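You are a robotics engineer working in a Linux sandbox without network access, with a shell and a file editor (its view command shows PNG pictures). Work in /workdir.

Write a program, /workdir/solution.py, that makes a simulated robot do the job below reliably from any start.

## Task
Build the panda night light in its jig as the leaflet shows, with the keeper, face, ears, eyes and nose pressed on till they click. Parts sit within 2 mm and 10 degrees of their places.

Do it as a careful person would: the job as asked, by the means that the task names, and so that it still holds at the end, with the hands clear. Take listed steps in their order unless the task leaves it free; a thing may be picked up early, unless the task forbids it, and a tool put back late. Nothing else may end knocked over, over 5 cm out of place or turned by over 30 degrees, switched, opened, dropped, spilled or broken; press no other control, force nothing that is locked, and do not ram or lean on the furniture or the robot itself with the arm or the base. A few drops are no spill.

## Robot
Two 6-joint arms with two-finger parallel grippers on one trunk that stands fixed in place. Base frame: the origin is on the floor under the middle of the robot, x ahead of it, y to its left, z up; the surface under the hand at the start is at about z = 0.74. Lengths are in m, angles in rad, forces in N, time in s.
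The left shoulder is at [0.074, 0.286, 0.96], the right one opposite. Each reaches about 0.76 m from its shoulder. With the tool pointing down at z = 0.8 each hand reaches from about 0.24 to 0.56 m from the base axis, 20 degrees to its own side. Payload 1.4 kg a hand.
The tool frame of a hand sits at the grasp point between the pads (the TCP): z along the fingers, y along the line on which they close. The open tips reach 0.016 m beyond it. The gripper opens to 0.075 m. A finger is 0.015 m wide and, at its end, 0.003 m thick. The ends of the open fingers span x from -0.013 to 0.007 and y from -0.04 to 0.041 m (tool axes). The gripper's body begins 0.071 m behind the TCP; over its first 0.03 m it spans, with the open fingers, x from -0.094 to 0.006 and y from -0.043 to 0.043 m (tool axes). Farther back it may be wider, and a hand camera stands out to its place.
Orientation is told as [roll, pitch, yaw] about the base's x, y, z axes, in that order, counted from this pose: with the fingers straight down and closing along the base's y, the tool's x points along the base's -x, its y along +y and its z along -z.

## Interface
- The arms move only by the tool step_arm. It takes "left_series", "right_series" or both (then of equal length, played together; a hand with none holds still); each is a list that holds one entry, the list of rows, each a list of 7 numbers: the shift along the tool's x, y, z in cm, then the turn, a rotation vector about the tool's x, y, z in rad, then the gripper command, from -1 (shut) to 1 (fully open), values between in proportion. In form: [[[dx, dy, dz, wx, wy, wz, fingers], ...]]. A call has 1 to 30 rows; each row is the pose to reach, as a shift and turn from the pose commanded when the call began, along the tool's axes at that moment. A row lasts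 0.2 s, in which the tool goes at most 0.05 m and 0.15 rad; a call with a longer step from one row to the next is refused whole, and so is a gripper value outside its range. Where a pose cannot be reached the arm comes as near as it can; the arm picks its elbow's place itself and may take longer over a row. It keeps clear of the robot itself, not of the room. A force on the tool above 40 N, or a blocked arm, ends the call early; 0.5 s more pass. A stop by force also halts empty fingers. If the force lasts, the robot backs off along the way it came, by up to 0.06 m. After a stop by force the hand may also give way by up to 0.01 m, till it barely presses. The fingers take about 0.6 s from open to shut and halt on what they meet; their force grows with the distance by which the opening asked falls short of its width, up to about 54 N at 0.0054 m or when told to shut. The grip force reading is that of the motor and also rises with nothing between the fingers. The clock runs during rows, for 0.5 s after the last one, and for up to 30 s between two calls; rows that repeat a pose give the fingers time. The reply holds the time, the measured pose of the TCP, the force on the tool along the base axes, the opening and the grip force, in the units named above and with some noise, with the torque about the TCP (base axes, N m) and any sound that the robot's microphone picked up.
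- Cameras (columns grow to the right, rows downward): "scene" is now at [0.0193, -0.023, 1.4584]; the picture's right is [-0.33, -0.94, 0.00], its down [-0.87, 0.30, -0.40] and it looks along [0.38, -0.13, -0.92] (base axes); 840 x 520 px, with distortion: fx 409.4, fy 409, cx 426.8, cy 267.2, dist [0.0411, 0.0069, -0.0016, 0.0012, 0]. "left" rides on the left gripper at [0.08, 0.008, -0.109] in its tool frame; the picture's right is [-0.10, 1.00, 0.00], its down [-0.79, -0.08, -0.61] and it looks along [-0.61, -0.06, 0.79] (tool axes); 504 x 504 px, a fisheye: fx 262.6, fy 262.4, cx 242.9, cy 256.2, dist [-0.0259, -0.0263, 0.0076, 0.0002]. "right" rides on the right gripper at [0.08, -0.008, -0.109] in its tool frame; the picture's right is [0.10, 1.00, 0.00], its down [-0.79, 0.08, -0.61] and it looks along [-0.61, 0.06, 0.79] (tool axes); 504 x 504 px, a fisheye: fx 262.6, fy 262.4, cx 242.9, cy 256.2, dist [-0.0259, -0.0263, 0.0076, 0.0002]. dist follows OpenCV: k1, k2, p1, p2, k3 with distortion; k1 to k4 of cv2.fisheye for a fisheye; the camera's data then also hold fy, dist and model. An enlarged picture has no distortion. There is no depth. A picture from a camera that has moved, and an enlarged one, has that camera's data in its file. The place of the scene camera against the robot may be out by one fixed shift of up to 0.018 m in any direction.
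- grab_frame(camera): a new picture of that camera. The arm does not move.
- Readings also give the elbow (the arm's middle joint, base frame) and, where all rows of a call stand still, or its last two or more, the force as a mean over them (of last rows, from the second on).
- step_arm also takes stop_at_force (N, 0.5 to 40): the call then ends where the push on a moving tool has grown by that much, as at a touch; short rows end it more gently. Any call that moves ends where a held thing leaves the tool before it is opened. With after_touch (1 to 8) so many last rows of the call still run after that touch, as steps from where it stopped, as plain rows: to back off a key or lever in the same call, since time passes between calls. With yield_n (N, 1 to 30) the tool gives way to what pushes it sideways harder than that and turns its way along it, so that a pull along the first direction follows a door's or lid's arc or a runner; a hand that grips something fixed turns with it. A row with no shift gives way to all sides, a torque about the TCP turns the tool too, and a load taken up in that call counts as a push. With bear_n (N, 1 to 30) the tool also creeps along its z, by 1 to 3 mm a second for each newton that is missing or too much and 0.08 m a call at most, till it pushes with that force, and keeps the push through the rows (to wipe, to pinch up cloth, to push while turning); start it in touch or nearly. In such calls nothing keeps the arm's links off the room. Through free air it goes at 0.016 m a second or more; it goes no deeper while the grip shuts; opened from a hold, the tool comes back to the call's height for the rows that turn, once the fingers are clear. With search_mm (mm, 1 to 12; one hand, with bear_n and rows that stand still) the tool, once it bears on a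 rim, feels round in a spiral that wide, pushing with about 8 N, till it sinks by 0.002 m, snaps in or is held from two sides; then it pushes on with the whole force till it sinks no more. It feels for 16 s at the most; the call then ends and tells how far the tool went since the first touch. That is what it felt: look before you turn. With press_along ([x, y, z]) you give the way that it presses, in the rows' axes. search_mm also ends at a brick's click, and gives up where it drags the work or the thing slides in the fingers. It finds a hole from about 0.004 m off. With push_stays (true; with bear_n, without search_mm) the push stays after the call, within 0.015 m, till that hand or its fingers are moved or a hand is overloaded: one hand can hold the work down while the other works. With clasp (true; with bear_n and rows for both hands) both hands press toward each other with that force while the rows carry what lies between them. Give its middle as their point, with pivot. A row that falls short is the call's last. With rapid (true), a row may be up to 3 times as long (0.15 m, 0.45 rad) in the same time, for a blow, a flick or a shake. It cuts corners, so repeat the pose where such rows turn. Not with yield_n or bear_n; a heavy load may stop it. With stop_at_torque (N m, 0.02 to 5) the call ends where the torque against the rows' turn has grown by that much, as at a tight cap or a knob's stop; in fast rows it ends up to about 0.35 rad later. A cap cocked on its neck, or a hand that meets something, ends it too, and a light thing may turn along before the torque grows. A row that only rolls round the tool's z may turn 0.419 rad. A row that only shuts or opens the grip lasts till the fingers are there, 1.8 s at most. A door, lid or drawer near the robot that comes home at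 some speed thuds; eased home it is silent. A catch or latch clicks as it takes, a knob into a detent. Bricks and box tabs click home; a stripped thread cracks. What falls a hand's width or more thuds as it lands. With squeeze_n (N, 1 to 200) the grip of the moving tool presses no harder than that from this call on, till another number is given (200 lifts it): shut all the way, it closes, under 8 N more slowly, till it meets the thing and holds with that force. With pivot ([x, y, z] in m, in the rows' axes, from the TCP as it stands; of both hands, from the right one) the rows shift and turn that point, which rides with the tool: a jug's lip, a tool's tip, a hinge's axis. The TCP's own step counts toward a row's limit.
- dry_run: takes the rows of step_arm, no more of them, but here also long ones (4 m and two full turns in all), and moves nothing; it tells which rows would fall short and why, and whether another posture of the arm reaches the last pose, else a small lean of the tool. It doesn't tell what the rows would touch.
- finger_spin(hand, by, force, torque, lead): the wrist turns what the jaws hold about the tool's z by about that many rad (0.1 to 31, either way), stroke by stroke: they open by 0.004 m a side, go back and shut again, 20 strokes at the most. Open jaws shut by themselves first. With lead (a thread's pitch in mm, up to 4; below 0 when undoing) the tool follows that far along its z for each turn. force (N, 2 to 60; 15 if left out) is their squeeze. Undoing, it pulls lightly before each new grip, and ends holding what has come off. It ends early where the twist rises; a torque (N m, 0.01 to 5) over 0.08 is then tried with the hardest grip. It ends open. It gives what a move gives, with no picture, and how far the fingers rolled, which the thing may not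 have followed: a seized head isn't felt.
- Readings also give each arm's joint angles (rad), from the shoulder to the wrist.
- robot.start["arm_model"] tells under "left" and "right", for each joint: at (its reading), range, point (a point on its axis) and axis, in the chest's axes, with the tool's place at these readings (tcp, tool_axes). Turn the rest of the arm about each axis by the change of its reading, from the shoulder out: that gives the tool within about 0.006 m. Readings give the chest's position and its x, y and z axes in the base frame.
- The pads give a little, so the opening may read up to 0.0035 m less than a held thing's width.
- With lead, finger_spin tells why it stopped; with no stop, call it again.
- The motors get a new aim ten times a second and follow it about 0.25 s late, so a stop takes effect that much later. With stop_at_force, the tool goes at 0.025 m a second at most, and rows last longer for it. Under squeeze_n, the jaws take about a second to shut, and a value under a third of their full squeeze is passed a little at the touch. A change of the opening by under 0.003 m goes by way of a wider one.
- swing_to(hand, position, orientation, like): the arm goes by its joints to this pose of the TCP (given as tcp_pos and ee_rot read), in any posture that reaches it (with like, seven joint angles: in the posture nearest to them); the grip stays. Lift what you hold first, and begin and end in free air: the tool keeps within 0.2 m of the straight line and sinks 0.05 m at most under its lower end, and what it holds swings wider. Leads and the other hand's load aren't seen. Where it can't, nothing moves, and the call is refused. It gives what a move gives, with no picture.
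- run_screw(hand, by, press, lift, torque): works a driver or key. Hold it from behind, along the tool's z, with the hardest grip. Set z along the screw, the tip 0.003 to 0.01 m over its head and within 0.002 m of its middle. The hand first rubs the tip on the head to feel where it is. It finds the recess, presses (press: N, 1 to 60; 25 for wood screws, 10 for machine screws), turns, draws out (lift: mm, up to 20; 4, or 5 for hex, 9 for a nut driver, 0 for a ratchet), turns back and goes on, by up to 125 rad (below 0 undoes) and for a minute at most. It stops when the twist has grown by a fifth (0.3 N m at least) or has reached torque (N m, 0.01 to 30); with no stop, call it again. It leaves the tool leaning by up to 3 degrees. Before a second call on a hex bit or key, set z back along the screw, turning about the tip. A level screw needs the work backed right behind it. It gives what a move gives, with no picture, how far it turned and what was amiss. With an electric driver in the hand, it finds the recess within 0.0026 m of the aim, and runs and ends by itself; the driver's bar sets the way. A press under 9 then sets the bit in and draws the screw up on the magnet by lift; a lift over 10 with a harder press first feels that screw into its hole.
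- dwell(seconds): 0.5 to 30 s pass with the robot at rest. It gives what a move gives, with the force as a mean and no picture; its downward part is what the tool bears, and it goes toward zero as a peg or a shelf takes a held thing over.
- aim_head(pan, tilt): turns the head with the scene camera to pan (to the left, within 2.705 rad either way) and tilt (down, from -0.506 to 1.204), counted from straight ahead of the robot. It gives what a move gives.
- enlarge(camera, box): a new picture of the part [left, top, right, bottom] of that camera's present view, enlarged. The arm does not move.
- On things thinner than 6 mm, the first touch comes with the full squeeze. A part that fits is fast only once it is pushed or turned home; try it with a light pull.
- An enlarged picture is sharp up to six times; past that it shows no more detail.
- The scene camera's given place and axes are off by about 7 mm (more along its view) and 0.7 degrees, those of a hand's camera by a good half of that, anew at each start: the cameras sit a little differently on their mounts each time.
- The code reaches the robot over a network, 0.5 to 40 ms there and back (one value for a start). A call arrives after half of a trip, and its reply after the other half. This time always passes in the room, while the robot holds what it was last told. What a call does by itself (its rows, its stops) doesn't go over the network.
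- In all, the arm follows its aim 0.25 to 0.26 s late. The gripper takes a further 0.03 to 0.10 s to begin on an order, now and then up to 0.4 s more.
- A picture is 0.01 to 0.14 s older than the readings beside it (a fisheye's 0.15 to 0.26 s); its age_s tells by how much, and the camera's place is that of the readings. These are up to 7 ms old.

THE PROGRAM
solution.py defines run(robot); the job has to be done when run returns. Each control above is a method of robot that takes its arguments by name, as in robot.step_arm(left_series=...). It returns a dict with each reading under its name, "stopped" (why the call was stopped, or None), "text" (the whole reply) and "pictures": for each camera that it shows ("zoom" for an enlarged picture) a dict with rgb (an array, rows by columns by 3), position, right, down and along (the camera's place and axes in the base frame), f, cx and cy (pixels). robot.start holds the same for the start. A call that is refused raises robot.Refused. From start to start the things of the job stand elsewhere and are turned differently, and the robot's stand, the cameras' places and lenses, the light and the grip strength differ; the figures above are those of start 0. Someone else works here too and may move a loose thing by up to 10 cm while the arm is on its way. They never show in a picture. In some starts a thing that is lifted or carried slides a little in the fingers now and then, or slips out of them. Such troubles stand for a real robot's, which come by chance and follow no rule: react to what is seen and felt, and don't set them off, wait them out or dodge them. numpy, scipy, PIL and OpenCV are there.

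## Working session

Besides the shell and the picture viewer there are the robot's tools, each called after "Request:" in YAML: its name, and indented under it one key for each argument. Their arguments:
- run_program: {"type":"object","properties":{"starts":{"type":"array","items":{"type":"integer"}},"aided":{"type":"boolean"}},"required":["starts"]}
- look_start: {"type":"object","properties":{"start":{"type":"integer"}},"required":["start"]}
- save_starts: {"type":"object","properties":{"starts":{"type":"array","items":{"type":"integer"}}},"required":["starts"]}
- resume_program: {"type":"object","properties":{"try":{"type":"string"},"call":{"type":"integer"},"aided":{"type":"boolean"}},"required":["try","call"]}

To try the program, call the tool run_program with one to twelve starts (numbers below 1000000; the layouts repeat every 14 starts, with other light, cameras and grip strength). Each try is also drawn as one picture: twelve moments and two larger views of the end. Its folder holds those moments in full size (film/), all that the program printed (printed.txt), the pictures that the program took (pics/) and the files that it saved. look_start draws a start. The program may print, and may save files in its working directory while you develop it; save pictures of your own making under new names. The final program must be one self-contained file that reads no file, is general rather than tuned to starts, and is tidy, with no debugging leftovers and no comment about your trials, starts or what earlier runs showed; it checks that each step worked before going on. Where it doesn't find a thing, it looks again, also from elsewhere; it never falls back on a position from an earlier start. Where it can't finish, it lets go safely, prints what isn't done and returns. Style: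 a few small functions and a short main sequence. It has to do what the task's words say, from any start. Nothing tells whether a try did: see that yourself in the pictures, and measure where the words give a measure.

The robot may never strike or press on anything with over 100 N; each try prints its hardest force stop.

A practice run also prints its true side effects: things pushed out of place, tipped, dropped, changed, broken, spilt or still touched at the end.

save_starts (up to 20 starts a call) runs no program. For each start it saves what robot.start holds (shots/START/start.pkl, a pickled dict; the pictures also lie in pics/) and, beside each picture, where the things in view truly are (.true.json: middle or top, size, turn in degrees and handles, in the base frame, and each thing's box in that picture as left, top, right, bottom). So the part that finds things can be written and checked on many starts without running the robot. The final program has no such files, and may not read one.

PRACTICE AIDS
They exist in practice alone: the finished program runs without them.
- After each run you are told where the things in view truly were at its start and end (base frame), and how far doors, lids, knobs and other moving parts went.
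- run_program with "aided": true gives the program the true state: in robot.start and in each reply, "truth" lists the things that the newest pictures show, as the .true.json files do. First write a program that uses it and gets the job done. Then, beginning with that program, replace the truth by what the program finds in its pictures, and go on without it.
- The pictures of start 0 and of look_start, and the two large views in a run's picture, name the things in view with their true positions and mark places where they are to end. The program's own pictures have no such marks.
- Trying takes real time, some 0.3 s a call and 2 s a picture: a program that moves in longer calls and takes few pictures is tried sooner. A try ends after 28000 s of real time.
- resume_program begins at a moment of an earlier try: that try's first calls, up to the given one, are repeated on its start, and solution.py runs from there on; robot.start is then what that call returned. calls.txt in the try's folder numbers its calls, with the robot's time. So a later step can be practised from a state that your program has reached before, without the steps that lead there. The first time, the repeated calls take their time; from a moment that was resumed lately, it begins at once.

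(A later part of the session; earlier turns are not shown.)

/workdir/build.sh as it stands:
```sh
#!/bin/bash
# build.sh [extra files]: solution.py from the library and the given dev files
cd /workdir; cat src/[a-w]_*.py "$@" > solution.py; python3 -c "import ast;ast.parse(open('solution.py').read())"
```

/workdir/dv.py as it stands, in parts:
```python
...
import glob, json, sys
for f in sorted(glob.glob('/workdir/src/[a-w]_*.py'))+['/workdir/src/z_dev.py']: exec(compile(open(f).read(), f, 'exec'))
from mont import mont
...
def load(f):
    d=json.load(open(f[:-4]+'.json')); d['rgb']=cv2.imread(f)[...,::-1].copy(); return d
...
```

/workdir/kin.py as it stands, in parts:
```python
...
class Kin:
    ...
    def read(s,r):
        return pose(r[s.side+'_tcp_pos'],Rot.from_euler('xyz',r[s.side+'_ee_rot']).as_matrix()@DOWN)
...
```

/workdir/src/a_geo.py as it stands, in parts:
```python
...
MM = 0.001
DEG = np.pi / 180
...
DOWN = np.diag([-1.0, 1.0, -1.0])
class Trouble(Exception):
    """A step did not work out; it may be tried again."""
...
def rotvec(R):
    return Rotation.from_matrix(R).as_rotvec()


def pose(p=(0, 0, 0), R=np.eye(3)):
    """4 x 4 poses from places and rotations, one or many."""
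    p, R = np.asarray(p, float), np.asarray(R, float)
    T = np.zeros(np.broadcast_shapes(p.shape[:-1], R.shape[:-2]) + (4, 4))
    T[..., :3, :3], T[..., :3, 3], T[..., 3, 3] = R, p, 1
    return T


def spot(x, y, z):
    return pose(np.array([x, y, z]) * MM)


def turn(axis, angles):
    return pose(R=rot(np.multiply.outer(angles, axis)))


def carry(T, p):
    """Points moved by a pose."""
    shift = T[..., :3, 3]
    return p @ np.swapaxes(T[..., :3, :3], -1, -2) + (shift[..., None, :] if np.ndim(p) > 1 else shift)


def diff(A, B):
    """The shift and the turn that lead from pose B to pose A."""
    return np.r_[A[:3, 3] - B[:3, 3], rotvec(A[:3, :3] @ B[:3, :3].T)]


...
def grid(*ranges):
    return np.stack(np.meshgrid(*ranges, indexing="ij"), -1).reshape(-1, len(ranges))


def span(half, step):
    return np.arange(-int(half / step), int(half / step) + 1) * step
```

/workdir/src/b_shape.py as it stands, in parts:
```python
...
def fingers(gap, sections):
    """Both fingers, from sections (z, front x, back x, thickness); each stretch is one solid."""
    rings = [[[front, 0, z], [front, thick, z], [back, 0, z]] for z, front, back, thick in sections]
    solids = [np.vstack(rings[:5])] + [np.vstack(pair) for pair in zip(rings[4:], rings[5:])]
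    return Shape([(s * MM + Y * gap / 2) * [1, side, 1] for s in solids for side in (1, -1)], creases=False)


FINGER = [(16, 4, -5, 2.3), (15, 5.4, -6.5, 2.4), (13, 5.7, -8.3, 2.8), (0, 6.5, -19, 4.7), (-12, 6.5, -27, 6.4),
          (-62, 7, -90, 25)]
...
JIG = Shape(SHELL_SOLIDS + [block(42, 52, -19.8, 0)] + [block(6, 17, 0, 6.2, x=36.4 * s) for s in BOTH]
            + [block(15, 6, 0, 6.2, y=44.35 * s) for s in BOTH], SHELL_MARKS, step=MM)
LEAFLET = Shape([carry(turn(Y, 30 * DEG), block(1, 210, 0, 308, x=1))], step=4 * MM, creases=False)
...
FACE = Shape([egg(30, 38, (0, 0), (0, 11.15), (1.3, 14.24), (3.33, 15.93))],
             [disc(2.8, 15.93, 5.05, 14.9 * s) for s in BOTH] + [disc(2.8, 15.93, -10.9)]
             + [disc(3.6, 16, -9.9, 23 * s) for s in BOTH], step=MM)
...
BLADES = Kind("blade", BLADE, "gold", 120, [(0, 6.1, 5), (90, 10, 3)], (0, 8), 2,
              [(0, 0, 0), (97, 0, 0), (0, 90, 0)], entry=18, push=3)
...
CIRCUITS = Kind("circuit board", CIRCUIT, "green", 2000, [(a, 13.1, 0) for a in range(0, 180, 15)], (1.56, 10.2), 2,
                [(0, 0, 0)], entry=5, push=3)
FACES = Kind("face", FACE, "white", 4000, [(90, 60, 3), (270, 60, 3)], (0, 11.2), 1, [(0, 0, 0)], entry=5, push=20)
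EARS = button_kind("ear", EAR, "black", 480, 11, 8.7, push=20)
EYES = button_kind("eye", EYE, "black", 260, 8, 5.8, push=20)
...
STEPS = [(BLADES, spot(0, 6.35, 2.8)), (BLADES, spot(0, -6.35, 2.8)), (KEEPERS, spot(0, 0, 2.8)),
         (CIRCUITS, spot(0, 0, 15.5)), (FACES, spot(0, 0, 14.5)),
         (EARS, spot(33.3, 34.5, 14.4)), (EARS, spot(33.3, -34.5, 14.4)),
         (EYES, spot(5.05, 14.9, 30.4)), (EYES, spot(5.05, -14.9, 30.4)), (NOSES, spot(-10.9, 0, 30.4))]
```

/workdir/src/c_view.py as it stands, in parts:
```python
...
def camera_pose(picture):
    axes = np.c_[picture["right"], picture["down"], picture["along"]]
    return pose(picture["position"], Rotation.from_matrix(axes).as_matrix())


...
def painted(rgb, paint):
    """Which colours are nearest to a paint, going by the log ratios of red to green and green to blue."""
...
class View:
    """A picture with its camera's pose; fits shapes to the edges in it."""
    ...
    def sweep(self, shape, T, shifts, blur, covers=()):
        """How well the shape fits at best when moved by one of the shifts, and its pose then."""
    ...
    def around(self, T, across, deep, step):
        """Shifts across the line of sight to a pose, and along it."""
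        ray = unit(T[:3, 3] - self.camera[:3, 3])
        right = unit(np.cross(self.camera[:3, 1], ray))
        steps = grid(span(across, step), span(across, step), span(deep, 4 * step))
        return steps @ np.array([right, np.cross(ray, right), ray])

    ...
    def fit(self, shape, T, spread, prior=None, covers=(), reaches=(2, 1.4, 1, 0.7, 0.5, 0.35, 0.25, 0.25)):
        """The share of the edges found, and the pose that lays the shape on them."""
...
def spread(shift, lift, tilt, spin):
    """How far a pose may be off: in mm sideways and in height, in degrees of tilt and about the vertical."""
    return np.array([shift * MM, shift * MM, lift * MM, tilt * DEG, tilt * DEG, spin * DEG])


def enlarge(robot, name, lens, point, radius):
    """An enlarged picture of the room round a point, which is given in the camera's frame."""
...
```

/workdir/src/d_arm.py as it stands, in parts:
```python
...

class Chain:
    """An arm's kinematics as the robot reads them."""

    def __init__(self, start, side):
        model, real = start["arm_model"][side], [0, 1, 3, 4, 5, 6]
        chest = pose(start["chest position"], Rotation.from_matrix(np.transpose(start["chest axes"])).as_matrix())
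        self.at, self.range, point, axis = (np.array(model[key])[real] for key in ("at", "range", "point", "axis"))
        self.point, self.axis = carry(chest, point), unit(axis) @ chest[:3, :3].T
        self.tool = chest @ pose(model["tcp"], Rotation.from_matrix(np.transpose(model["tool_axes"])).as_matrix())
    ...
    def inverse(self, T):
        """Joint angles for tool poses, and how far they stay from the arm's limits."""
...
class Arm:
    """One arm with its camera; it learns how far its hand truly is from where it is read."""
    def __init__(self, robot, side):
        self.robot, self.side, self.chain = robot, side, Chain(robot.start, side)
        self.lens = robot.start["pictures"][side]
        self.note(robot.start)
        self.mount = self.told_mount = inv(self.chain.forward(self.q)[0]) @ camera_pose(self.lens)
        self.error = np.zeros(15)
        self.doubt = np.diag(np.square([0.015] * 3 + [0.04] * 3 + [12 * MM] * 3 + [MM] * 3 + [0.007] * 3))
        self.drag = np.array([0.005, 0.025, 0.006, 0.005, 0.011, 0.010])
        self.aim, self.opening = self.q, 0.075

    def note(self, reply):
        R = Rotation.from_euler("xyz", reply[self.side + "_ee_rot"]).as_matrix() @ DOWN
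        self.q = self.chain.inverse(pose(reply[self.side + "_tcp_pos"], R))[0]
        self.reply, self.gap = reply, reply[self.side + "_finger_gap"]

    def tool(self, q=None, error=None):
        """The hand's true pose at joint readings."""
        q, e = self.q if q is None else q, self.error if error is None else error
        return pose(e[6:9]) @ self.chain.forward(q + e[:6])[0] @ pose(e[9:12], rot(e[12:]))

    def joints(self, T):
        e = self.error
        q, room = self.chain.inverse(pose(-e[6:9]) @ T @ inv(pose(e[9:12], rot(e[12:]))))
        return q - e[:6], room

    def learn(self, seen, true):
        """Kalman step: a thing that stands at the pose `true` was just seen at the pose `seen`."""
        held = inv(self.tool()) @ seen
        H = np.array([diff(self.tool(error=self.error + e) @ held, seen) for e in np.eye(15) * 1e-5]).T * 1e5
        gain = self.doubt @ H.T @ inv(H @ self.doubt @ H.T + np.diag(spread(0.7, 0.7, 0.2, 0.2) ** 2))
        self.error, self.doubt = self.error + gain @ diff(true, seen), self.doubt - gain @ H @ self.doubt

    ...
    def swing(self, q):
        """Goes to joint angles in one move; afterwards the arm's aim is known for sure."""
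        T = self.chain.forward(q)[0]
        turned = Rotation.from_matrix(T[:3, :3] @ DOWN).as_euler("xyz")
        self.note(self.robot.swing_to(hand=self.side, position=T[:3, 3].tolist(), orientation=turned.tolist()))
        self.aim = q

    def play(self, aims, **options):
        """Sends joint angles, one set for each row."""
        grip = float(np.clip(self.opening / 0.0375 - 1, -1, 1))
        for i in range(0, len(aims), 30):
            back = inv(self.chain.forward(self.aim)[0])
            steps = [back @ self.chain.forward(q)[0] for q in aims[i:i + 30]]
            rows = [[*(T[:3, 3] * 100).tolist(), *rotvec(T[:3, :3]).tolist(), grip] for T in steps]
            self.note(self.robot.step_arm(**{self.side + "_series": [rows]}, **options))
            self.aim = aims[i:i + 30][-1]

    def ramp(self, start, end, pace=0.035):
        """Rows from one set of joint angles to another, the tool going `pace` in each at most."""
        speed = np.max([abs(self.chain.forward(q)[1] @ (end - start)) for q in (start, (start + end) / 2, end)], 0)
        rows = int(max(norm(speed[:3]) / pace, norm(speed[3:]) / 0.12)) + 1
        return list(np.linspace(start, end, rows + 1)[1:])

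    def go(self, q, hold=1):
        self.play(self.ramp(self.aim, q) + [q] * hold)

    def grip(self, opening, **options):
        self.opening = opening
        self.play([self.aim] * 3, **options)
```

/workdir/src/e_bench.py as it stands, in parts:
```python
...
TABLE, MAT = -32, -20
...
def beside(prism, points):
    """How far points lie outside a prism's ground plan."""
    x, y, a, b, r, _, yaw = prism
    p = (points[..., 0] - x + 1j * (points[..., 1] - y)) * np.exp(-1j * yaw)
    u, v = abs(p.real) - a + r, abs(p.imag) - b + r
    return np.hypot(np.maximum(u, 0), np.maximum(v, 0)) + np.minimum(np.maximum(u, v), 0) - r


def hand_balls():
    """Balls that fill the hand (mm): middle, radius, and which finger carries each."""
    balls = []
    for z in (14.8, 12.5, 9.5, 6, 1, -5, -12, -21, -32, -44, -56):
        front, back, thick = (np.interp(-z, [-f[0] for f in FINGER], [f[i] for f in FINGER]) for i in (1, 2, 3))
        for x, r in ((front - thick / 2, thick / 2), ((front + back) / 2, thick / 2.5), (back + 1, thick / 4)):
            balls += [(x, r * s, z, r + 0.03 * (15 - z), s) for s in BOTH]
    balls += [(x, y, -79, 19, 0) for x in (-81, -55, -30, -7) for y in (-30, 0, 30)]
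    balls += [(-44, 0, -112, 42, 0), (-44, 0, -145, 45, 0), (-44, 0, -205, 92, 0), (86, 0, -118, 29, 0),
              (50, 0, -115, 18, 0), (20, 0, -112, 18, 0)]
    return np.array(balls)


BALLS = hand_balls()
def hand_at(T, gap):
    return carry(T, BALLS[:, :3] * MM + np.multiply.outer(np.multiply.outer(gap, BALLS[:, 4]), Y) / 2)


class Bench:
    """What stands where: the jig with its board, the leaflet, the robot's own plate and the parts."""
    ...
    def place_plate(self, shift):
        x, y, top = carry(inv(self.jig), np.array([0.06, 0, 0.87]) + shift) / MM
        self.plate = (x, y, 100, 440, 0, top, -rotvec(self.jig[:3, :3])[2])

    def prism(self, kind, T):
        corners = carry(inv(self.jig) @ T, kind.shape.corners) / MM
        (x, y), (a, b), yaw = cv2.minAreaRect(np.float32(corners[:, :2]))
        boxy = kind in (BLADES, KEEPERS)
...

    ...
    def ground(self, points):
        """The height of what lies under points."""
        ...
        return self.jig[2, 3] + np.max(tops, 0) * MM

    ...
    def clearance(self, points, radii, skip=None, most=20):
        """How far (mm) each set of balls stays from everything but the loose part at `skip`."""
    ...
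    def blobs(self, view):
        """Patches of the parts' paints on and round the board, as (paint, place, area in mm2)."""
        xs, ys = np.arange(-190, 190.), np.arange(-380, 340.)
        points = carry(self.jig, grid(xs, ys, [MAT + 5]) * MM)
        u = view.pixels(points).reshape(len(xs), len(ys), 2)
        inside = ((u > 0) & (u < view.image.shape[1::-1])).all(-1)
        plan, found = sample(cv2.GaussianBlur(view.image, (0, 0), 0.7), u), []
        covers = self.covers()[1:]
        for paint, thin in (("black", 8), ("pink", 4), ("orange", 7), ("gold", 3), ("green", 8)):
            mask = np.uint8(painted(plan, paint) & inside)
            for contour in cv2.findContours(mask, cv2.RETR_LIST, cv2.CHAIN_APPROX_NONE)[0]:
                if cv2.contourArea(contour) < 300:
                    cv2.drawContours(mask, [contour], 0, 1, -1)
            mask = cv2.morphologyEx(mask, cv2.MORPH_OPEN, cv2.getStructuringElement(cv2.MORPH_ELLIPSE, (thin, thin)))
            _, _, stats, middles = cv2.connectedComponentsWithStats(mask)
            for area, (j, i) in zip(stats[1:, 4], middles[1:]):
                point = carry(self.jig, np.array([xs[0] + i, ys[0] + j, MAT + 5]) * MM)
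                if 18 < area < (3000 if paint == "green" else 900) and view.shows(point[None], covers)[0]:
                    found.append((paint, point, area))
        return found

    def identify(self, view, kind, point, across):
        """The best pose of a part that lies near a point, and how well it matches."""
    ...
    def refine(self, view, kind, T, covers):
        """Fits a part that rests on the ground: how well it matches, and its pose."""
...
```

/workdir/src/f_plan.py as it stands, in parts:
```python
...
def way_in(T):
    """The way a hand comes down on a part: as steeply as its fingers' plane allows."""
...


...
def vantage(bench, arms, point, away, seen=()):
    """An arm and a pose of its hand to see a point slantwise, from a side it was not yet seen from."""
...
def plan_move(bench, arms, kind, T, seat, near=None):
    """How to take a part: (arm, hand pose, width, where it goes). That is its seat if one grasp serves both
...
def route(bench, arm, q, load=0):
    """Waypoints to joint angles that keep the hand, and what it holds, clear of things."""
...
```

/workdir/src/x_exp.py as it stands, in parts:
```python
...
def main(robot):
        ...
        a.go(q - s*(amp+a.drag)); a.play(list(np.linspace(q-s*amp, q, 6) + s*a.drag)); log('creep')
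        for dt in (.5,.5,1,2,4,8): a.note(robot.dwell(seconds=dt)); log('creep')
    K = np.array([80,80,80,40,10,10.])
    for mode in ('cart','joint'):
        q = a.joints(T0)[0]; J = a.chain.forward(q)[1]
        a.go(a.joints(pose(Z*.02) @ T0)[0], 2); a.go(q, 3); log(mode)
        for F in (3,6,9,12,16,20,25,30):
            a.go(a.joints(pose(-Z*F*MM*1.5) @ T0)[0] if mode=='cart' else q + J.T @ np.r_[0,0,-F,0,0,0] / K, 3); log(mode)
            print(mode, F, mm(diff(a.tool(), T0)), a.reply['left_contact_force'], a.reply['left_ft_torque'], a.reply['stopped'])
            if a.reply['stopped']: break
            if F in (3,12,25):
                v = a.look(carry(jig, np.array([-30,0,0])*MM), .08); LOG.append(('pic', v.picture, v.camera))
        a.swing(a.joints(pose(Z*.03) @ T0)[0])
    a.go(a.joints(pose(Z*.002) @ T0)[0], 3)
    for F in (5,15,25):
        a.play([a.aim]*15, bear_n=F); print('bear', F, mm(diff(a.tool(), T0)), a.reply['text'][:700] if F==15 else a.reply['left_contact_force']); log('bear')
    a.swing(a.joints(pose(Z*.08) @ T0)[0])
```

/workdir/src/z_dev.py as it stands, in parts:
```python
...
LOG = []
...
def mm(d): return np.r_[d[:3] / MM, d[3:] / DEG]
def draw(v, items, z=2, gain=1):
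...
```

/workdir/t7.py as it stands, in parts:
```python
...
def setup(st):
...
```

View /workdir/m.png

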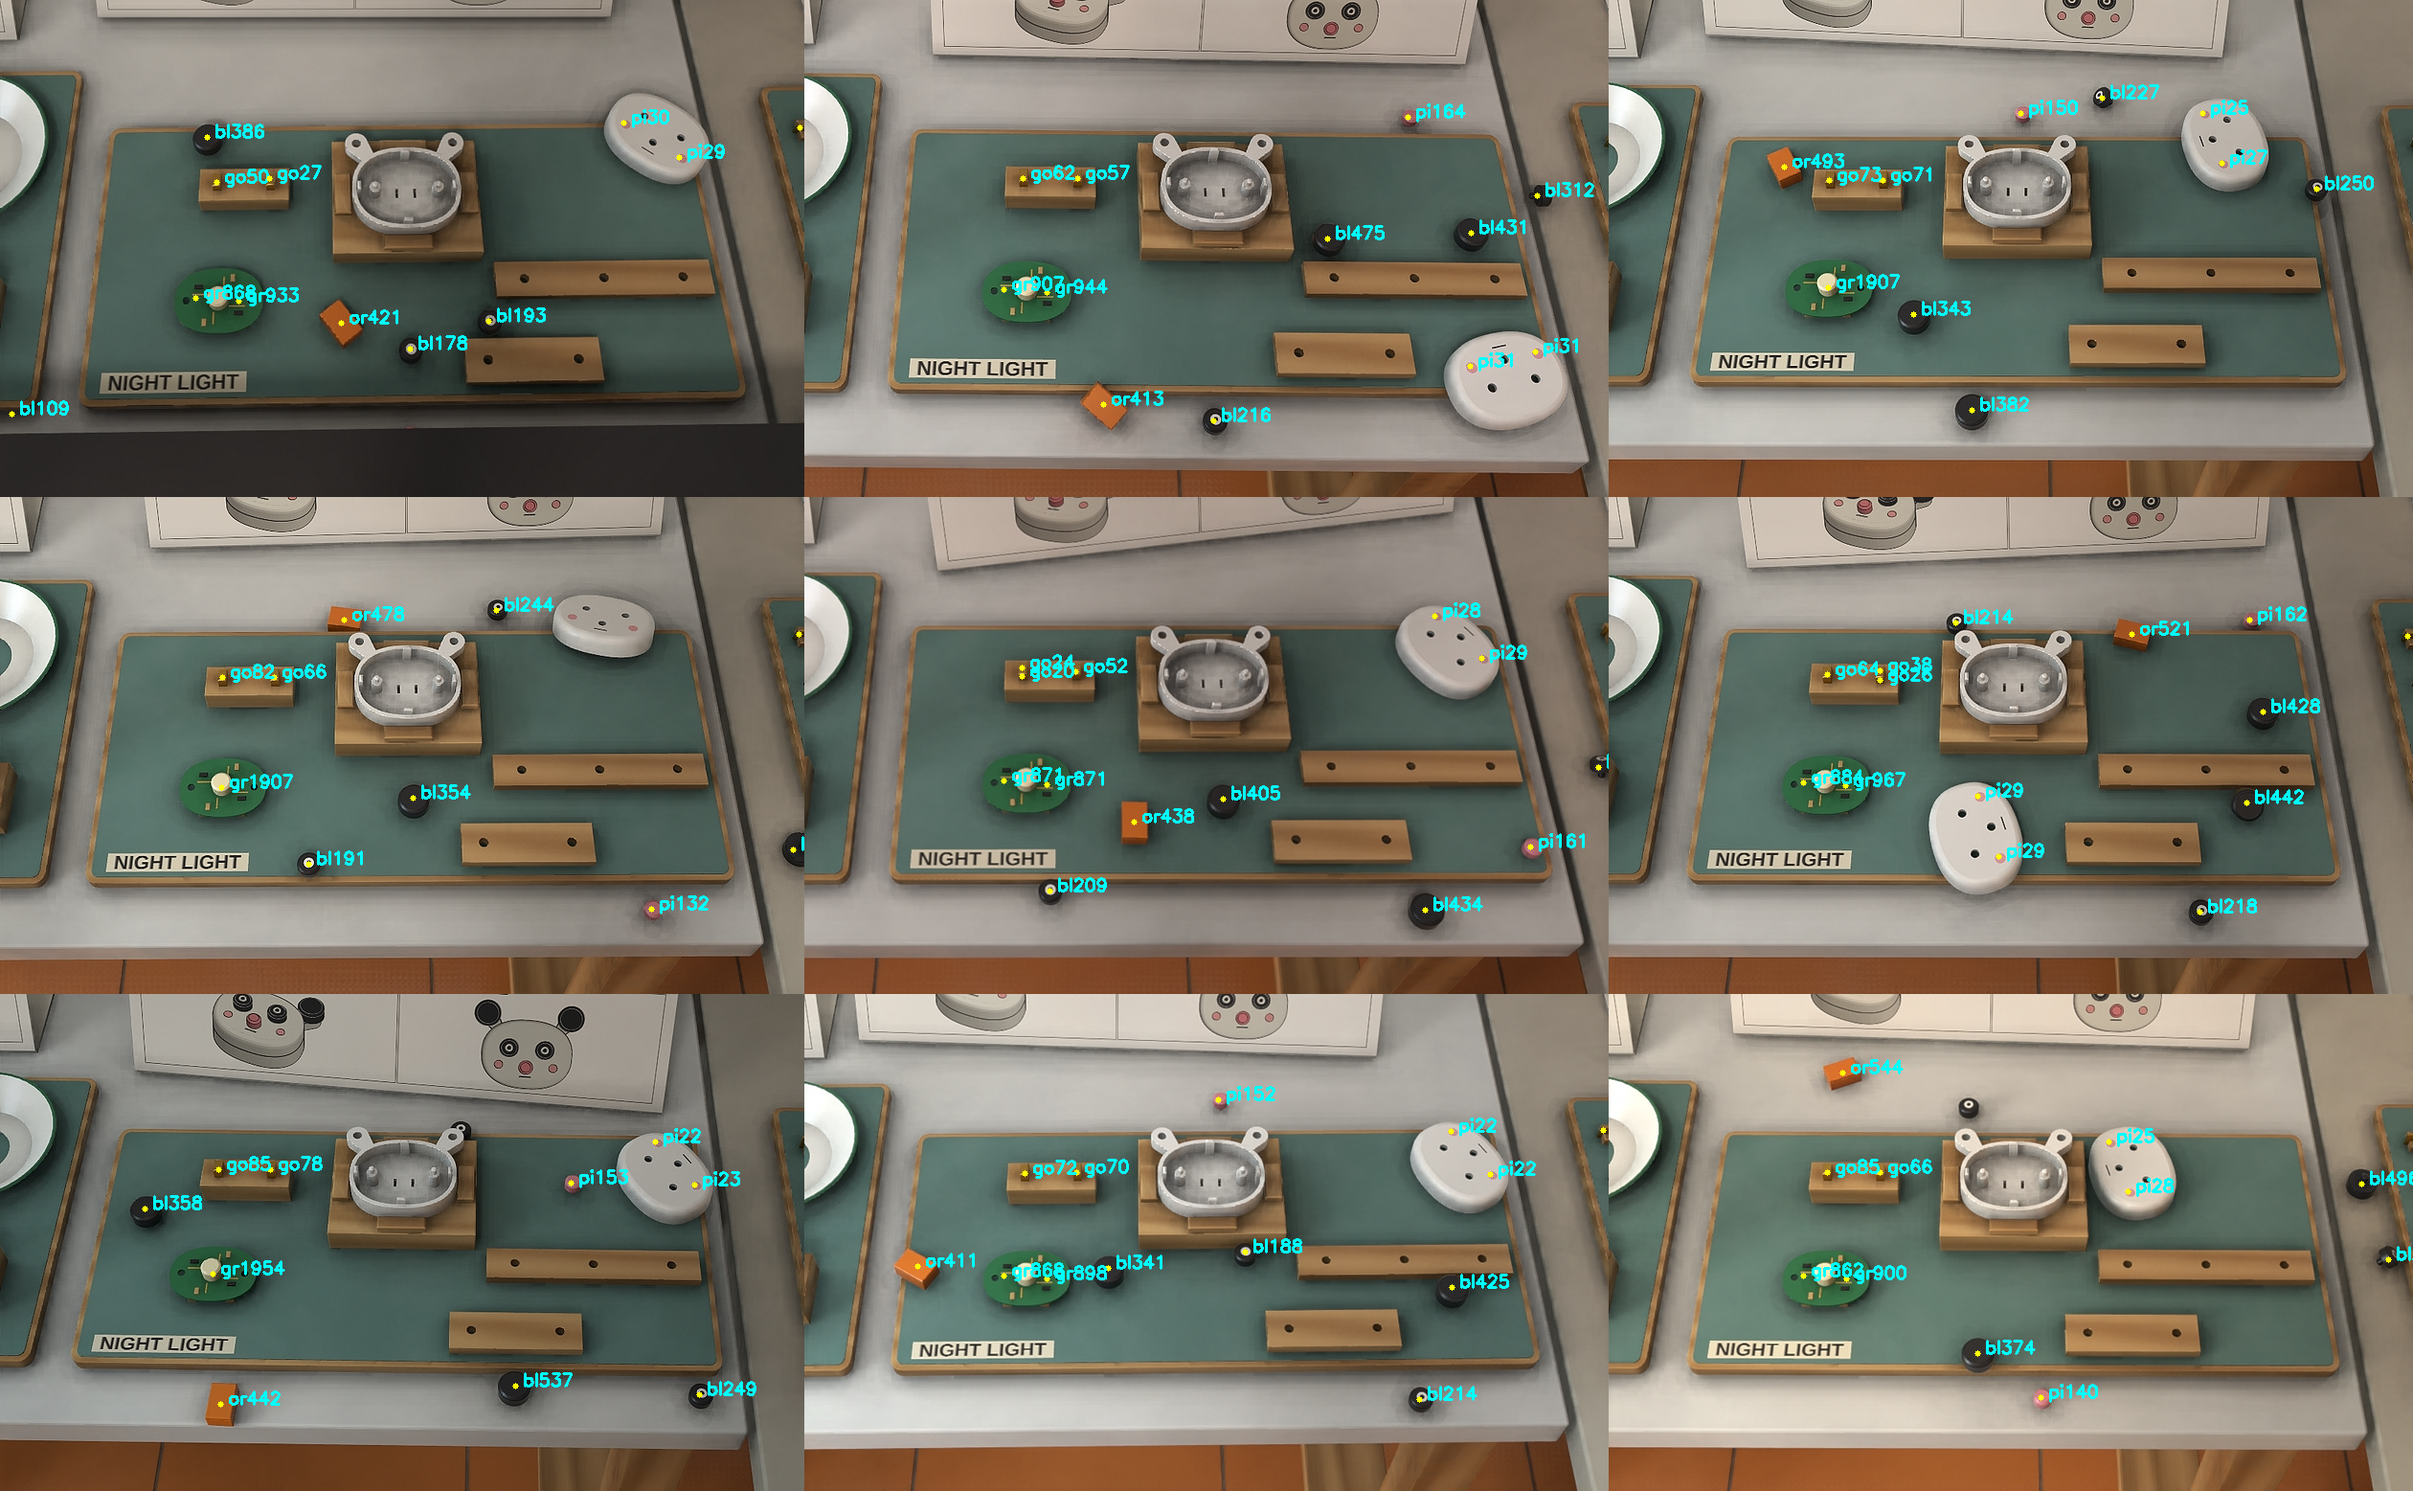

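```bash
cd /workdir && python3 - <<'E'
s=open('src/e_bench.py').read()
i=s.index('        for paint, thin in');j=s.index('            _, _, stats')
s=s[:i]+'''        for paint, crack, thin in (("black", 5, 7), ("pink", 1, 3), ("orange", 3, 7), ("gold", 5, 3), ("green", 7, 9)):
            mask = cv2.morphologyEx(np.uint8(painted(plan, paint) & inside), cv2.MORPH_CLOSE, brush(crack))
            for contour in cv2.findContours(mask, cv2.RETR_LIST, cv2.CHAIN_APPROX_NONE)[0]:
                if cv2.contourArea(contour) < 300:
                    cv2.drawContours(mask, [cv2.convexHull(contour)], 0, 1, -1)
            mask = cv2.morphologyEx(mask, cv2.MORPH_OPEN, brush(thin))
'''+s[j:]
s=s.replace("if 18 < area","if 8 < area")
s=s.replace("def hand_balls","""def brush(size):
    return cv2.getStructuringElement(cv2.MORPH_ELLIPSE, (size, size))


def hand_balls""")
open('src/e_bench.py','w').write(s)

s=open('src/d_arm.py').read()
s=s.replace("        self.drag = np.array([0.005, 0.025, 0.006, 0.005, 0.011, 0.010])\n","        self.drag, self.stroke = np.array([DRAG, DRAG]), None\n")
s=s.replace("class Chain:","""STIFFNESS = np.array([80, 80, 90, 20, 10, 10])              # N m / rad
DRAG = np.array([0.006, 0.026, 0.012, 0.007, 0.010, 0.011])  # rad by which a sliding joint trails its aim
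SLIDE = np.array([0.014, 0.03, 0.025, 0.03, 0.03, 0.025])    # rad that a joint needs to slide evenly


class Chain:""")
s=s.replace('''            self.aim = aims[i:i + 30][-1]
''','''            self.aim = aims[i:i + 30][-1]
            if self.reply["stopped"]:
                why = self.reply["stopped"]
                self.swing(self.q)
                raise Trouble(f"the {self.side} arm stopped: {why}")
''')
s=s.replace('''        self.reply, self.gap = reply, reply[self.side + "_finger_gap"]
''','''        self.reply, self.gap = reply, reply[self.side + "_finger_gap"]
        self.clicks += "click" in reply["text"]
        TRACE(self)
''').replace('''        self.note(robot.start)
''','''        self.clicks = 0
        self.note(robot.start)
''')
s=s.rstrip()+'''

    def prepare(self, T, length):
        """Lays out a straight way down to a pose on which every joint slides, so that friction repeats."""
        J = self.chain.forward(self.joints(T)[0])[1]
        straight, tilt = np.linalg.solve(J, np.array([[*way_in(T) * length, 0, 0, 0], [0, 0, 0, *J[3:, 1]]]).T).T
        stroke = max((straight + tilt * a for a in span(0.07, 0.01)),
                     key=lambda s: min(1.2, *abs(s / SLIDE)[1:4]) - 4 * norm(J[3:] @ s))
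        early = np.where(stroke < 0, -1, 1) * np.maximum(SLIDE - abs(stroke), 0)
        left = np.linspace(1, 0, int(length / 0.0035) + 2)[:, None]
        self.stroke = -stroke * left - early * np.maximum(2 * left - 1, 0)

    def lead(self, down=True):
        """How far each joint's aim must run ahead of it on the stroke."""
        forward = (self.stroke[0] < 0) == down
        return np.where(forward, self.drag[0], -self.drag[1])

    def descend(self, T, free=True):
        """Comes down the stroke to a pose, and returns what is left to it; in free air, learns from that."""
        q = self.joints(T)[0]
        self.go(q + self.stroke[0] + self.lead(down=False))
        self.play([*(q + self.stroke[1:] + self.lead()), q + self.lead()])
        if free:
            for way, sign in enumerate((1, -1)):
                self.drag[way] += sign * (sign * self.stroke[0] < 0) * np.clip(q - self.q, -0.015, 0.015)
            self.drag = np.clip(self.drag, -DRAG / 2, 2.5 * DRAG)
        return diff(T, self.tool())

    def rise(self):
        self.play(list(self.q + self.stroke[-2::-1] + self.lead(down=False)))

    def hover(self, T, within):
        """Comes down to a pose in free air till it is met."""
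        for _ in range(4):
            left = self.descend(T)
            say('  hover', mm(left))
            if norm(left[:3]) < within:
                break
            self.rise()
        else:
            self.descend(T)

    def press(self, force, down=-Z):
        """Bears on what the hand touches; the joints' springs give the force."""
        q, J = self.q, self.chain.forward(self.q)[1]
        bend = J[:3].T @ down * force / STIFFNESS
        self.play(self.ramp(self.aim, q + bend + np.sign(bend) * np.minimum(DRAG, abs(bend)), 0.008) + [q + bend + np.sign(bend) * np.minimum(DRAG, abs(bend))])


'''
open('src/d_arm.py','w').write(s)
s=open('src/z_dev.py').read()
s+='''
def say(*a): print(*a, flush=True)
def TRACE(arm):
    r = arm.reply
    for line in r['text'].split('\\n'):
        if not line.startswith(('time', 'left_', 'right_', 'chest', 'head', 'truth')) and line.strip() and r['time'] > 0: say('   text', r['time'], line[:150])
SHOT = [0]
def show(tag, v, items):
    SHOT[0] += 1; name = f'v{SHOT[0]:03d}_{tag}'
    im = draw(v, items, 1.5, 1.2); cv2.putText(im, name, (4, 22), 0, .8, (0, 255, 255), 2); cv2.imwrite(name + '.jpg', im)
    pickle.dump((v.picture, v.camera, [it[1] for it in items]), open(name + '.pkl', 'wb'))
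'''
open('src/z_dev.py','w').write(s)
E
cat > src/g_job.py <<'E'
# ---------------------------------------------------------------- looking round

def lifted(T, height):
    return pose(-way_in(T) * height) @ T


class Job:
    def __init__(self, robot):
        self.robot, self.arms = robot, [Arm(robot, side) for side in ("left", "right")]
        for arm in self.arms:
            arm.swing(self.home(arm))
        self.find_bench()
        self.survey()
        for arm in self.arms:
            self.calibrate(arm)

    def home(self, arm):
        return arm.chain.inverse(pose((0.2, 0.4 if arm.side == "left" else -0.4, 1.02), DOWN))[0]

    def travel(self, arm, q, load=0):
        """Moves an arm clear of things, once the other one is out of its way."""
        for other in self.arms:
            if other is not arm and norm(other.aim - self.home(other)) > 0.01:
                self.follow(other, self.home(other))
        self.follow(arm, q, load)

    def follow(self, arm, q, load=0):
        points = [arm.aim] + route(self.bench, arm, q, load)
        arm.play([row for a, b in zip(points, points[1:]) for row in arm.ramp(a, b, 0.02 if load else 0.035) + [b]])

    def scene(self, point, radius):
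        picture = enlarge(self.robot, "scene", self.lens, carry(inv(self.eye), point), radius)
        return View(picture, self.eye)

    def find_bench(self):
        """Finds the jig and the leaflet; from here on, the jig sets the frame in which all is placed."""
        for pan in (0, 0.3, -0.3):
            self.robot.aim_head(pan=pan, tilt=0.98)
            self.lens = self.robot.grab_frame(camera="scene")["pictures"]["scene"]
            self.eye = camera_pose(self.lens)
            whole, shifts = View(self.lens, self.eye), grid(span(0.22, 0.004), span(0.28, 0.004), [0])
            T = max((whole.sweep(JIG, pose((0.44, 0, 0.772)) @ turn(Z, a * DEG), shifts, 4 * MM)
                     for a in span(24, 12)), key=lambda s: s[0])[1]
            view = self.scene(T[:3, 3], 0.08)
            T = view.sweep(JIG, T, view.around(T, 10 * MM, 24 * MM, MM), 2 * MM)[1]
            share, T = view.fit(JIG, T, spread(10, 15, 1, 6), reaches=(3, 3, 2, 2, 1.4, 1, 0.7, 0.5, 0.5))
            if share > 0.5:
                break
        else:
            raise Trouble("the jig is not to be seen")
        jig = pose(T[:3, 3]) @ turn(Z, rotvec(T[:3, :3])[2])
        self.eye = whole.camera = jig @ inv(T) @ self.eye
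        shifts = grid(span(0.08, 0.004), span(0.1, 0.005), [0])
        leaflet = max((whole.sweep(LEAFLET, jig @ spot(150, 0, TABLE) @ turn(Z, a * DEG), shifts, 6 * MM)
                       for a in span(12, 2)), key=lambda s: s[0])[1]
        self.bench = Bench(jig, leaflet)
        say('jig', share, mm(diff(T, np.eye(4))))

    def calibrate(self, arm):
        """Finds the fingertips in the hand's camera, then learns the arm's errors from views of the jig."""
        jig, seen, good = self.bench.jig, [], 0
        for k in range(8):
            T = vantage(self.bench, [arm], carry(jig, Z * 0.01), 0.085 if good < 2 else 0.06, seen)[1]
            self.travel(arm, arm.joints(T)[0])
            if not good:
                self.find_fingers(arm)
            view, wide = arm.look(jig[:3, 3], 0.07 if good else 0.095), 1 if good > 1 else 2.5
            seen.append(view.camera[:3, 3])
            T = max((view.sweep(JIG, jig @ turn(Z, a * DEG), view.around(jig, 14 * MM * wide, 10 * MM * wide, 1.5 * MM),
                                2.5 * MM) for a in span(2 * wide, 4)), key=lambda s: s[0])[1]
            share, T = view.fit(JIG, T, spread(20, 20, 5, 5), reaches=(4, 3, 3, 2, 2, 1.4, 1, 0.7, 0.5, 0.35, 0.25))
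            say('cal', arm.side, round(share, 2), mm(diff(T, jig)))
            if share > 0.5:
                arm.learn(T, jig)
                good += 1
            if good == 5:
                break
        else:
            raise Trouble(f"the {arm.side} hand's camera does not find the jig")
        q = arm.chain.inverse(pose((0.22, 0, 0.85), DOWN))[0]
        self.bench.place_plate(diff(arm.tool(q), arm.chain.forward(q)[0])[:3])
        say(arm.error * 1e3, self.bench.plate)

    def find_fingers(self, arm):
        view = View(arm.look(carry(arm.tool(), Z * 0.008), 0.058).picture, arm.mount)
        tips, T = fingers(arm.gap, FINGER[:5]), np.eye(4)
        T = view.sweep(tips, T, view.around(T, 11 * MM, 12 * MM, 0.6 * MM), 0.8 * MM)[1]
        share, T = view.fit(tips, T, spread(5, 5, 0.01, 0.01), reaches=(1, 0.7, 0.5, 0.35, 0.25))
        say('fingers', share, T[:3, 3] / MM); show('fingers', view, [(tips, T)])
        if share > 0.5:
            arm.mount = pose(-T[:3, 3]) @ arm.mount

    def survey(self):
        """Clears the view and lists the loose parts that the head's camera sees."""
        for arm in self.arms:
            if norm(arm.aim - self.home(arm)) > 0.01:
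                self.follow(arm, self.home(arm))
        bench, self.blobs = self.bench, []
        bench.loose = []
        view = self.scene(carry(bench.jig, np.array([-10, -20, MAT]) * MM), 0.21)
        self.add_blobs(view)

    def add_blobs(self, view):
        bench = self.bench
        for paint, point, area in sorted(bench.blobs(view), key=lambda b: b[2]):
            local = carry(inv(bench.jig), point) / MM
            if any(beside(p, local) < 0 for p in bench.loose):
                continue
            if paint == "pink" and area < 60:
                if FACES in [kind for kind, _ in bench.built]:
                    continue
                match, T = bench.identify(view, FACES, point, 0.032)
                say('face?', local, match)
                if match > 0.4:
                    self.blobs.append(("white", carry(T, FACE.middle), FACES.area))
                    bench.loose.append(bench.prism(FACES, T))
            elif area > 25:
                top = (bench.ground(point)[0] - bench.jig[2, 3]) / MM + {"gold": 9, "green": 12}.get(paint, 17)
                ray = point - view.camera[:3, 3]
                point = point + ray / ray[2] * (top - 6 - local[2]) * MM
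                r = np.sqrt(area / np.pi)
                self.blobs.append((paint, point, area))
                bench.loose.append((*carry(inv(bench.jig), point)[:2] / MM, r, r, r, top, 0))

    def inspect(self, kind, point):
        """The pose of a part of this kind near a point, or None if there is none."""
        bench, seen, best = self.bench, [], (0, None)
        for _ in range(2):
            arm, T = vantage(bench, self.arms, point, 0.04 + kind.shape.radius * 0.6, seen)
            arm.opening = 0.075
            self.travel(arm, arm.joints(T)[0])
            view = arm.look(point, kind.shape.radius + 0.022)
            seen.append(view.camera[:3, 3])
            rivals = [EARS, EYES] if kind.paint == "black" else [kind]
            fits = {k: bench.identify(view, k, point, 0.014) for k in rivals}
            winner = max(fits, key=lambda k: fits[k][0])
            match, T = fits[winner]
            say('inspect', arm.side, winner.name, round(match, 2), mm(diff(inv(bench.jig) @ T, np.eye(4)))); show('inspect', view, [(winner.shape, T)])
            if match > 0.55:
                return T if winner is kind else None
            if winner is kind:
                best = max(best, (match, T), key=lambda b: b[0])
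        return best[1] if best[0] > 0.4 else None

    def find(self, kind):
        self.survey()
        blobs = [b for b in self.blobs if b[0] == kind.paint]
        for _, point, _ in sorted(blobs, key=lambda b: abs(np.log(b[2] / kind.area)) + 4 * norm(b[1] - self.bench.jig[:3, 3])):
            T = self.inspect(kind, point)
            if T is not None:
                return T
        raise Trouble(f"the {kind.name} is not to be found")

    # ------------------------------------------------------------ handling

    def pick(self, arm, kind, T, hand, width):
        """Takes a part; returns its pose in the hand."""
        bench, middle = self.bench, carry(T, kind.shape.middle)
        gaps = np.minimum(width + np.array([16, 12, 9, 7, 5]) * MM, 0.075)
        clear = bench.clearance(hand_at(np.array([hand] * 5), gaps), BALLS[:, 3], middle)
        arm.opening = gaps[np.argmax(np.minimum(clear, (gaps - width) / 2 / MM))]
        above = carry(T, kind.shape.corners)[:, 2].max() - carry(hand, Z * 0.016)[2] + 7 * MM
        arm.prepare(hand, 0.02)
        self.travel(arm, arm.joints(lifted(hand, above + 0.02))[0])
        arm.hover(lifted(hand, above), MM)
        view = arm.look(middle, kind.shape.radius + 0.016)
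        near = view.sweep(kind.shape, T, view.around(T, 7 * MM, 0, 0.7 * MM), MM, bench.covers())[1]
        match, now = bench.refine(view, kind, near, bench.covers())
        say('pick', round(match, 2), mm(diff(now, T)), arm.opening); show('pick', view, [(kind.shape, now)])
        if match < 0.35 or norm(diff(now, T)[3:]) > 12 * DEG:
            raise Trouble(f"the {kind.name} is not where it was")
        grasp = inv(T) @ hand
        hand = now @ grasp
        for _ in range(3):
            left = arm.descend(hand, free=False)
            say('  down', mm(left))
            if norm(left[:3]) < 1.5 * MM:
                break
            arm.rise()
            arm.hover(lifted(hand, above), 0.5 * MM)
        held = inv(grasp)
        held[[0, 2], 3] = (inv(arm.tool()) @ now)[[0, 2], 3]
        arm.aim, aim = arm.aim, arm.q
        arm.opening = 0
        arm.play([aim] * 5, squeeze_n=25)
        say('  gap', arm.gap, width, arm.reply[arm.side + '_gripper_force'])
        arm.prepare(hand, 0.028)
        arm.rise()
        if not -4.5 * MM < arm.gap - width < 2 * MM:
            raise Trouble(f"the {kind.name} is not between the fingers")
        return held

    def in_hand(self, arm, kind, view, held):
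        """Where the part sits in the hand now."""
        view = View(view.picture, arm.mount, [(fingers(arm.gap + MM, FINGER), np.eye(4))])
        give = np.array([1.2 * MM, 0.5 * MM, 1.2 * MM, 0.7 * DEG, 2 * DEG, 0.7 * DEG])
        T = view.sweep(kind.shape, held, view.around(held, 3 * MM, 0, 0.3 * MM), 0.6 * MM)[1]
        share, T = view.fit(kind.shape, T, give, held, reaches=(1, 0.7, 0.5, 0.35, 0.25, 0.2))
        say('  held', round(share, 2), mm(diff(T, held)))
        return T

    def jig_seen(self, view, covers):
        """The jig's frame as this picture shows it, going by what the next part is to go into."""
        bench = self.bench
        faces = [T for kind, T in bench.built if kind is FACES]
        covers = covers + [(kind.shape, T) for kind, T in bench.built]
        T = view.sweep(JIG, bench.jig, view.around(bench.jig, 6 * MM, 0, 0.7 * MM), 1.2 * MM, covers)[1]
        share, T = view.fit(JIG, T, spread(3, 3, 1, 1), covers=covers)
        return share, T

    def seat(self, arm, kind, held, end):
        bench = self.bench
        place, goal = inv(bench.jig) @ end, end
        arm.prepare(end @ inv(held), 0.02)
        raised = lambda height: pose(Z * height) @ goal @ inv(held)
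        self.travel(arm, arm.joints(raised(kind.entry + 0.025))[0], kind.shape.radius + 4 * MM)

        def look(tag):
            view = arm.look(carry(bench.jig, place[:3, 3] * 0.6 + Z * 0.008), 0.05)
            new = self.in_hand(arm, kind, view, held)
            share, jig = self.jig_seen(view, [(kind.shape, arm.tool() @ new)])
            say(tag, round(share, 2), mm(diff(jig, bench.jig)), 'part', mm(diff(arm.tool() @ new, jig @ place)), arm.reply[arm.side + '_contact_force'])
            show(tag, view, [(kind.shape, arm.tool() @ new), (JIG, jig, [(kind.shape, arm.tool() @ new)])])
            return new, jig @ place

        for attempt in range(4):
            for k in range(2):
                arm.hover(raised(kind.entry + 0.005), 0.6 * MM)
                held, goal = look('hover')
                arm.rise()
            left = arm.descend(raised(kind.entry - 0.003), free=False)
            say('  enter', mm(left))
            look('enter')
            q = arm.joints(raised(-0.002))[0]
            arm.play(arm.ramp(arm.aim, q + arm.lead(), 0.004) + [q + arm.lead()])
            arm.press(5)
            left = diff(raised(0), arm.tool())
            say('  in', mm(left))
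            look('in')
            if left[2] > -4 * MM:
                break
            arm.rise()
        else:
            raise Trouble(f"the {kind.name} does not go in")
        clicks = arm.clicks
        for force in (10, 15, 20, 26, 32) if kind.push > 5 else ():
            arm.press(force)
            say('  press', force, mm(diff(raised(0), arm.tool())), arm.reply[arm.side + '_contact_force'])
            if arm.clicks > clicks:
                break
        look('pressed')
        self.release(arm)
        bench.built.append((kind, end))

    def release(self, arm):
        arm.play([arm.q] * 2)
        arm.grip(min(arm.gap + 5 * MM, 0.075))
        arm.rise()

    def set_down(self, arm, kind, held, end):
        hand = end @ inv(held)
        arm.prepare(hand, 0.02)
        self.travel(arm, arm.joints(lifted(hand, 0.027))[0], kind.shape.radius + 4 * MM)
        arm.hover(lifted(hand, 0.007), MM)
        arm.descend(lifted(hand, -0.001), free=False)
        self.release(arm)

    def install(self, kind, place):
        T = None
        for _ in range(8):
            try:
                T = self.find(kind) if T is None else T
                cost, arm, hand, width, end, final = plan_move(self.bench, self.arms, kind, T, self.bench.jig @ place)
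                say('PLAN', kind.name, round(cost, 1), arm.side, final, 'lean', np.arccos(-hand[2, 2]) / DEG, np.arccos(-(end @ inv(T) @ hand)[2, 2]) / DEG, 'grip', (inv(hand) @ T)[:3, 3] / MM, arm.reply['time'])
                held = self.pick(arm, kind, T, hand, width)
                if final:
                    return self.seat(arm, kind, held, end)
                self.set_down(arm, kind, held, end)
                T = self.inspect(kind, carry(end, kind.shape.middle))
            except Trouble as trouble:
                say('TROUBLE', trouble)
                raise
        raise Trouble(f"the {kind.name} is not in")


E
cat > src/y_main.py <<'E'
def run(robot):
    job = Job(robot)
    for kind, place in STEPS:
        job.install(kind, place)
E
cat > src/x_run.py <<'E'
import sys, os
def run(robot):
    out = sys.stdout; sys.stdout = open('log.txt', 'w')
    try:
        job = Job(robot)
        for k, (kind, place) in enumerate(STEPS[:NSTEP]):
            job.install(kind, place)
    except Exception:
        traceback.print_exc(file=sys.stdout); print(traceback.format_exc()[-300:], file=out)
NSTEP = 10
E
./build.sh src/z_dev.py src/x_run.py
cat > t8.py <<'E'
from t7 import *
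class R: pass
r=R(); r.start=pickle.load(open('shots/5/start.pkl','rb')); arms=[Arm(r,s) for s in('left','right')]
for st in map(int,sys.argv[1:]):
    d,D,B=setup(st); print('---',st,B.jig[:2,3])
    j=Job.__new__(Job); j.bench=B; j.blobs=[]; t=time.time(); j.add_blobs(View(d['zooms'][0],D@camera_pose(d['zooms'][0]))); print(time.time()-t,len(j.blobs))
    t=time.time(); a,T=vantage(B,arms,B.jig[:3,3],.06); print('vantage',time.time()-t,a.side)
    for kind,place in STEPS[1:]:
        if kind is BLADES: Ts=[B.jig@spot(10,96,-.6)]
        elif kind is CIRCUITS: Ts=[B.jig@spot(-70,130,-12)]
        else:
            ts={tuple(np.round(t['centre'],2)):t for t in d['truth'] if t['name'].endswith(kind.name) and 'outlet' not in t['name']}
            Ts=[]
            for t in ts.values():
                Rm=turn(Z,(t['yaw']+90)*DEG)@turn(Y,t['tilt']*DEG); Ts.append(pose(t['centre']-carry(Rm,kind.shape.middle))@Rm)
            Ts=Ts[:1] if place[1,3]>=0 else Ts[1:2]
        for T in Ts:
            for k in range(4):
                t=time.time()
                try: cost,arm,hand,width,end,final=plan_move(B,arms,kind,T,B.jig@place)
                except Trouble as e: print(e); break
                print(f"{kind.name:8.8s} tilt {np.arccos(np.clip(T[2,2],-1,1))/DEG:3.0f} cost {cost:4.1f} {arm.side:5s} w{width*1e3:.0f} lean {np.arccos(-hand[2,2]*.99999)/DEG:2.0f} {np.arccos(-(end@inv(T)@hand)[2,2]*.99999)/DEG:2.0f} {'' if final else end[:2,3]} {time.time()-t:.1f}s")
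                if final: break
                T=end
        B.built.append((kind,B.jig@place))
E
python3 t8.py 14 27 26
```

```text
--- 14 [ 0.34 -0.06]
face? [  60.63 -168.37  -15.  ] 0.9585417201747989
5.26737380027771 12
vantage 0.15529108047485352 left
blade    tilt   0 cost  1.5 left  w6 lean  0  0  0.3s
keeper   tilt   0 cost  2.7 right w17 lean 15 15  0.4s
circuit  tilt   0 cost  0.5 left  w13 lean  0  0  1.5s
face     tilt   2 cost  0.9 right w60 lean  8  8  0.1s
ear      tilt   0 cost  0.5 left  w22 lean  0  0  1.6s
no way to take the ear
eye      tilt   0 cost  2.5 right w16 lean  8  8  1.8s
eye      tilt   0 cost  1.9 left  w16 lean  8  8  2.4s
nose     tilt   0 cost  3.4 right w12 lean 23 23  4.9s
--- 27 [ 0.54 -0.01]
face? [  5.79 -85.5  -15.  ] 1.0011846180101154
6.466326713562012 10
vantage 0.08742761611938477 left
blade    tilt   0 cost  7.0 left  w10 lean 15 15  0.1s
no way to take the keeper
circuit  tilt   0 cost  3.6 left  w13 lean 30 30  1.2s
face     tilt   0 cost  7.8 right w60 lean 38 38  0.1s
no way to take the ear
ear      tilt   0 cost 17.2 left  w22 lean 38 38  6.8s
eye      tilt   0 cost 37.0 left  w16 lean 38 38 [0.51 0.18] 0.6s
eye      tilt   0 cost  5.6 left  w16 lean 23 23  1.3s
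eye      tilt  45 cost 35.2 right w16 lean 15 104 [ 0.57 -0.2 ] 0.8s
eye      tilt  44 cost  7.3 right w16 lean 11 45 [ 0.57 -0.2 ] 0.6s
eye      tilt   0 cost  5.2 right w16 lean 23 23  0.7s
nose     tilt   0 cost  4.1 right w12 lean 23 23  2.5s
--- 26 [ 0.54 -0.06]
face? [  16.5 -210.   -15. ] 1.0333447336222443
4.821140289306641 10
vantage 0.06725287437438965 right
blade    tilt   0 cost 18.5 right w10 lean 45 45  0.4s
keeper   tilt   0 cost 30.3 left  w26 lean  0  0 [0.51 0.14] 0.7s
keeper   tilt   0 cost 30.4 left  w26 lean  0  0 [ 0.43 -0.04] 1.0s
keeper   tilt   0 cost  3.7 right w17 lean 15 15  0.5s
circuit  tilt   0 cost  2.8 right w13 lean 23 23  2.2s
face     tilt   0 cost 31.2 right w60 lean 15 15 [ 0.43 -0.04] 0.9s
face     tilt   0 cost  2.3 right w60 lean 15 15  0.4s
ear      tilt   0 cost 11.4 right w22 lean 30 30  4.1s
ear      tilt   0 cost 12.2 right w22 lean 30 30  8.1s
eye      tilt   0 cost  4.2 right w16 lean 15 15  1.8s
eye      tilt   0 cost 10.7 right w16 lean  8  8  3.4s
nose     tilt   0 cost 32.8 right w12 lean 38 38 [ 0.43 -0.04] 0.5s
nose     tilt   0 cost  4.0 right w12 lean 15 15  3.8s
```

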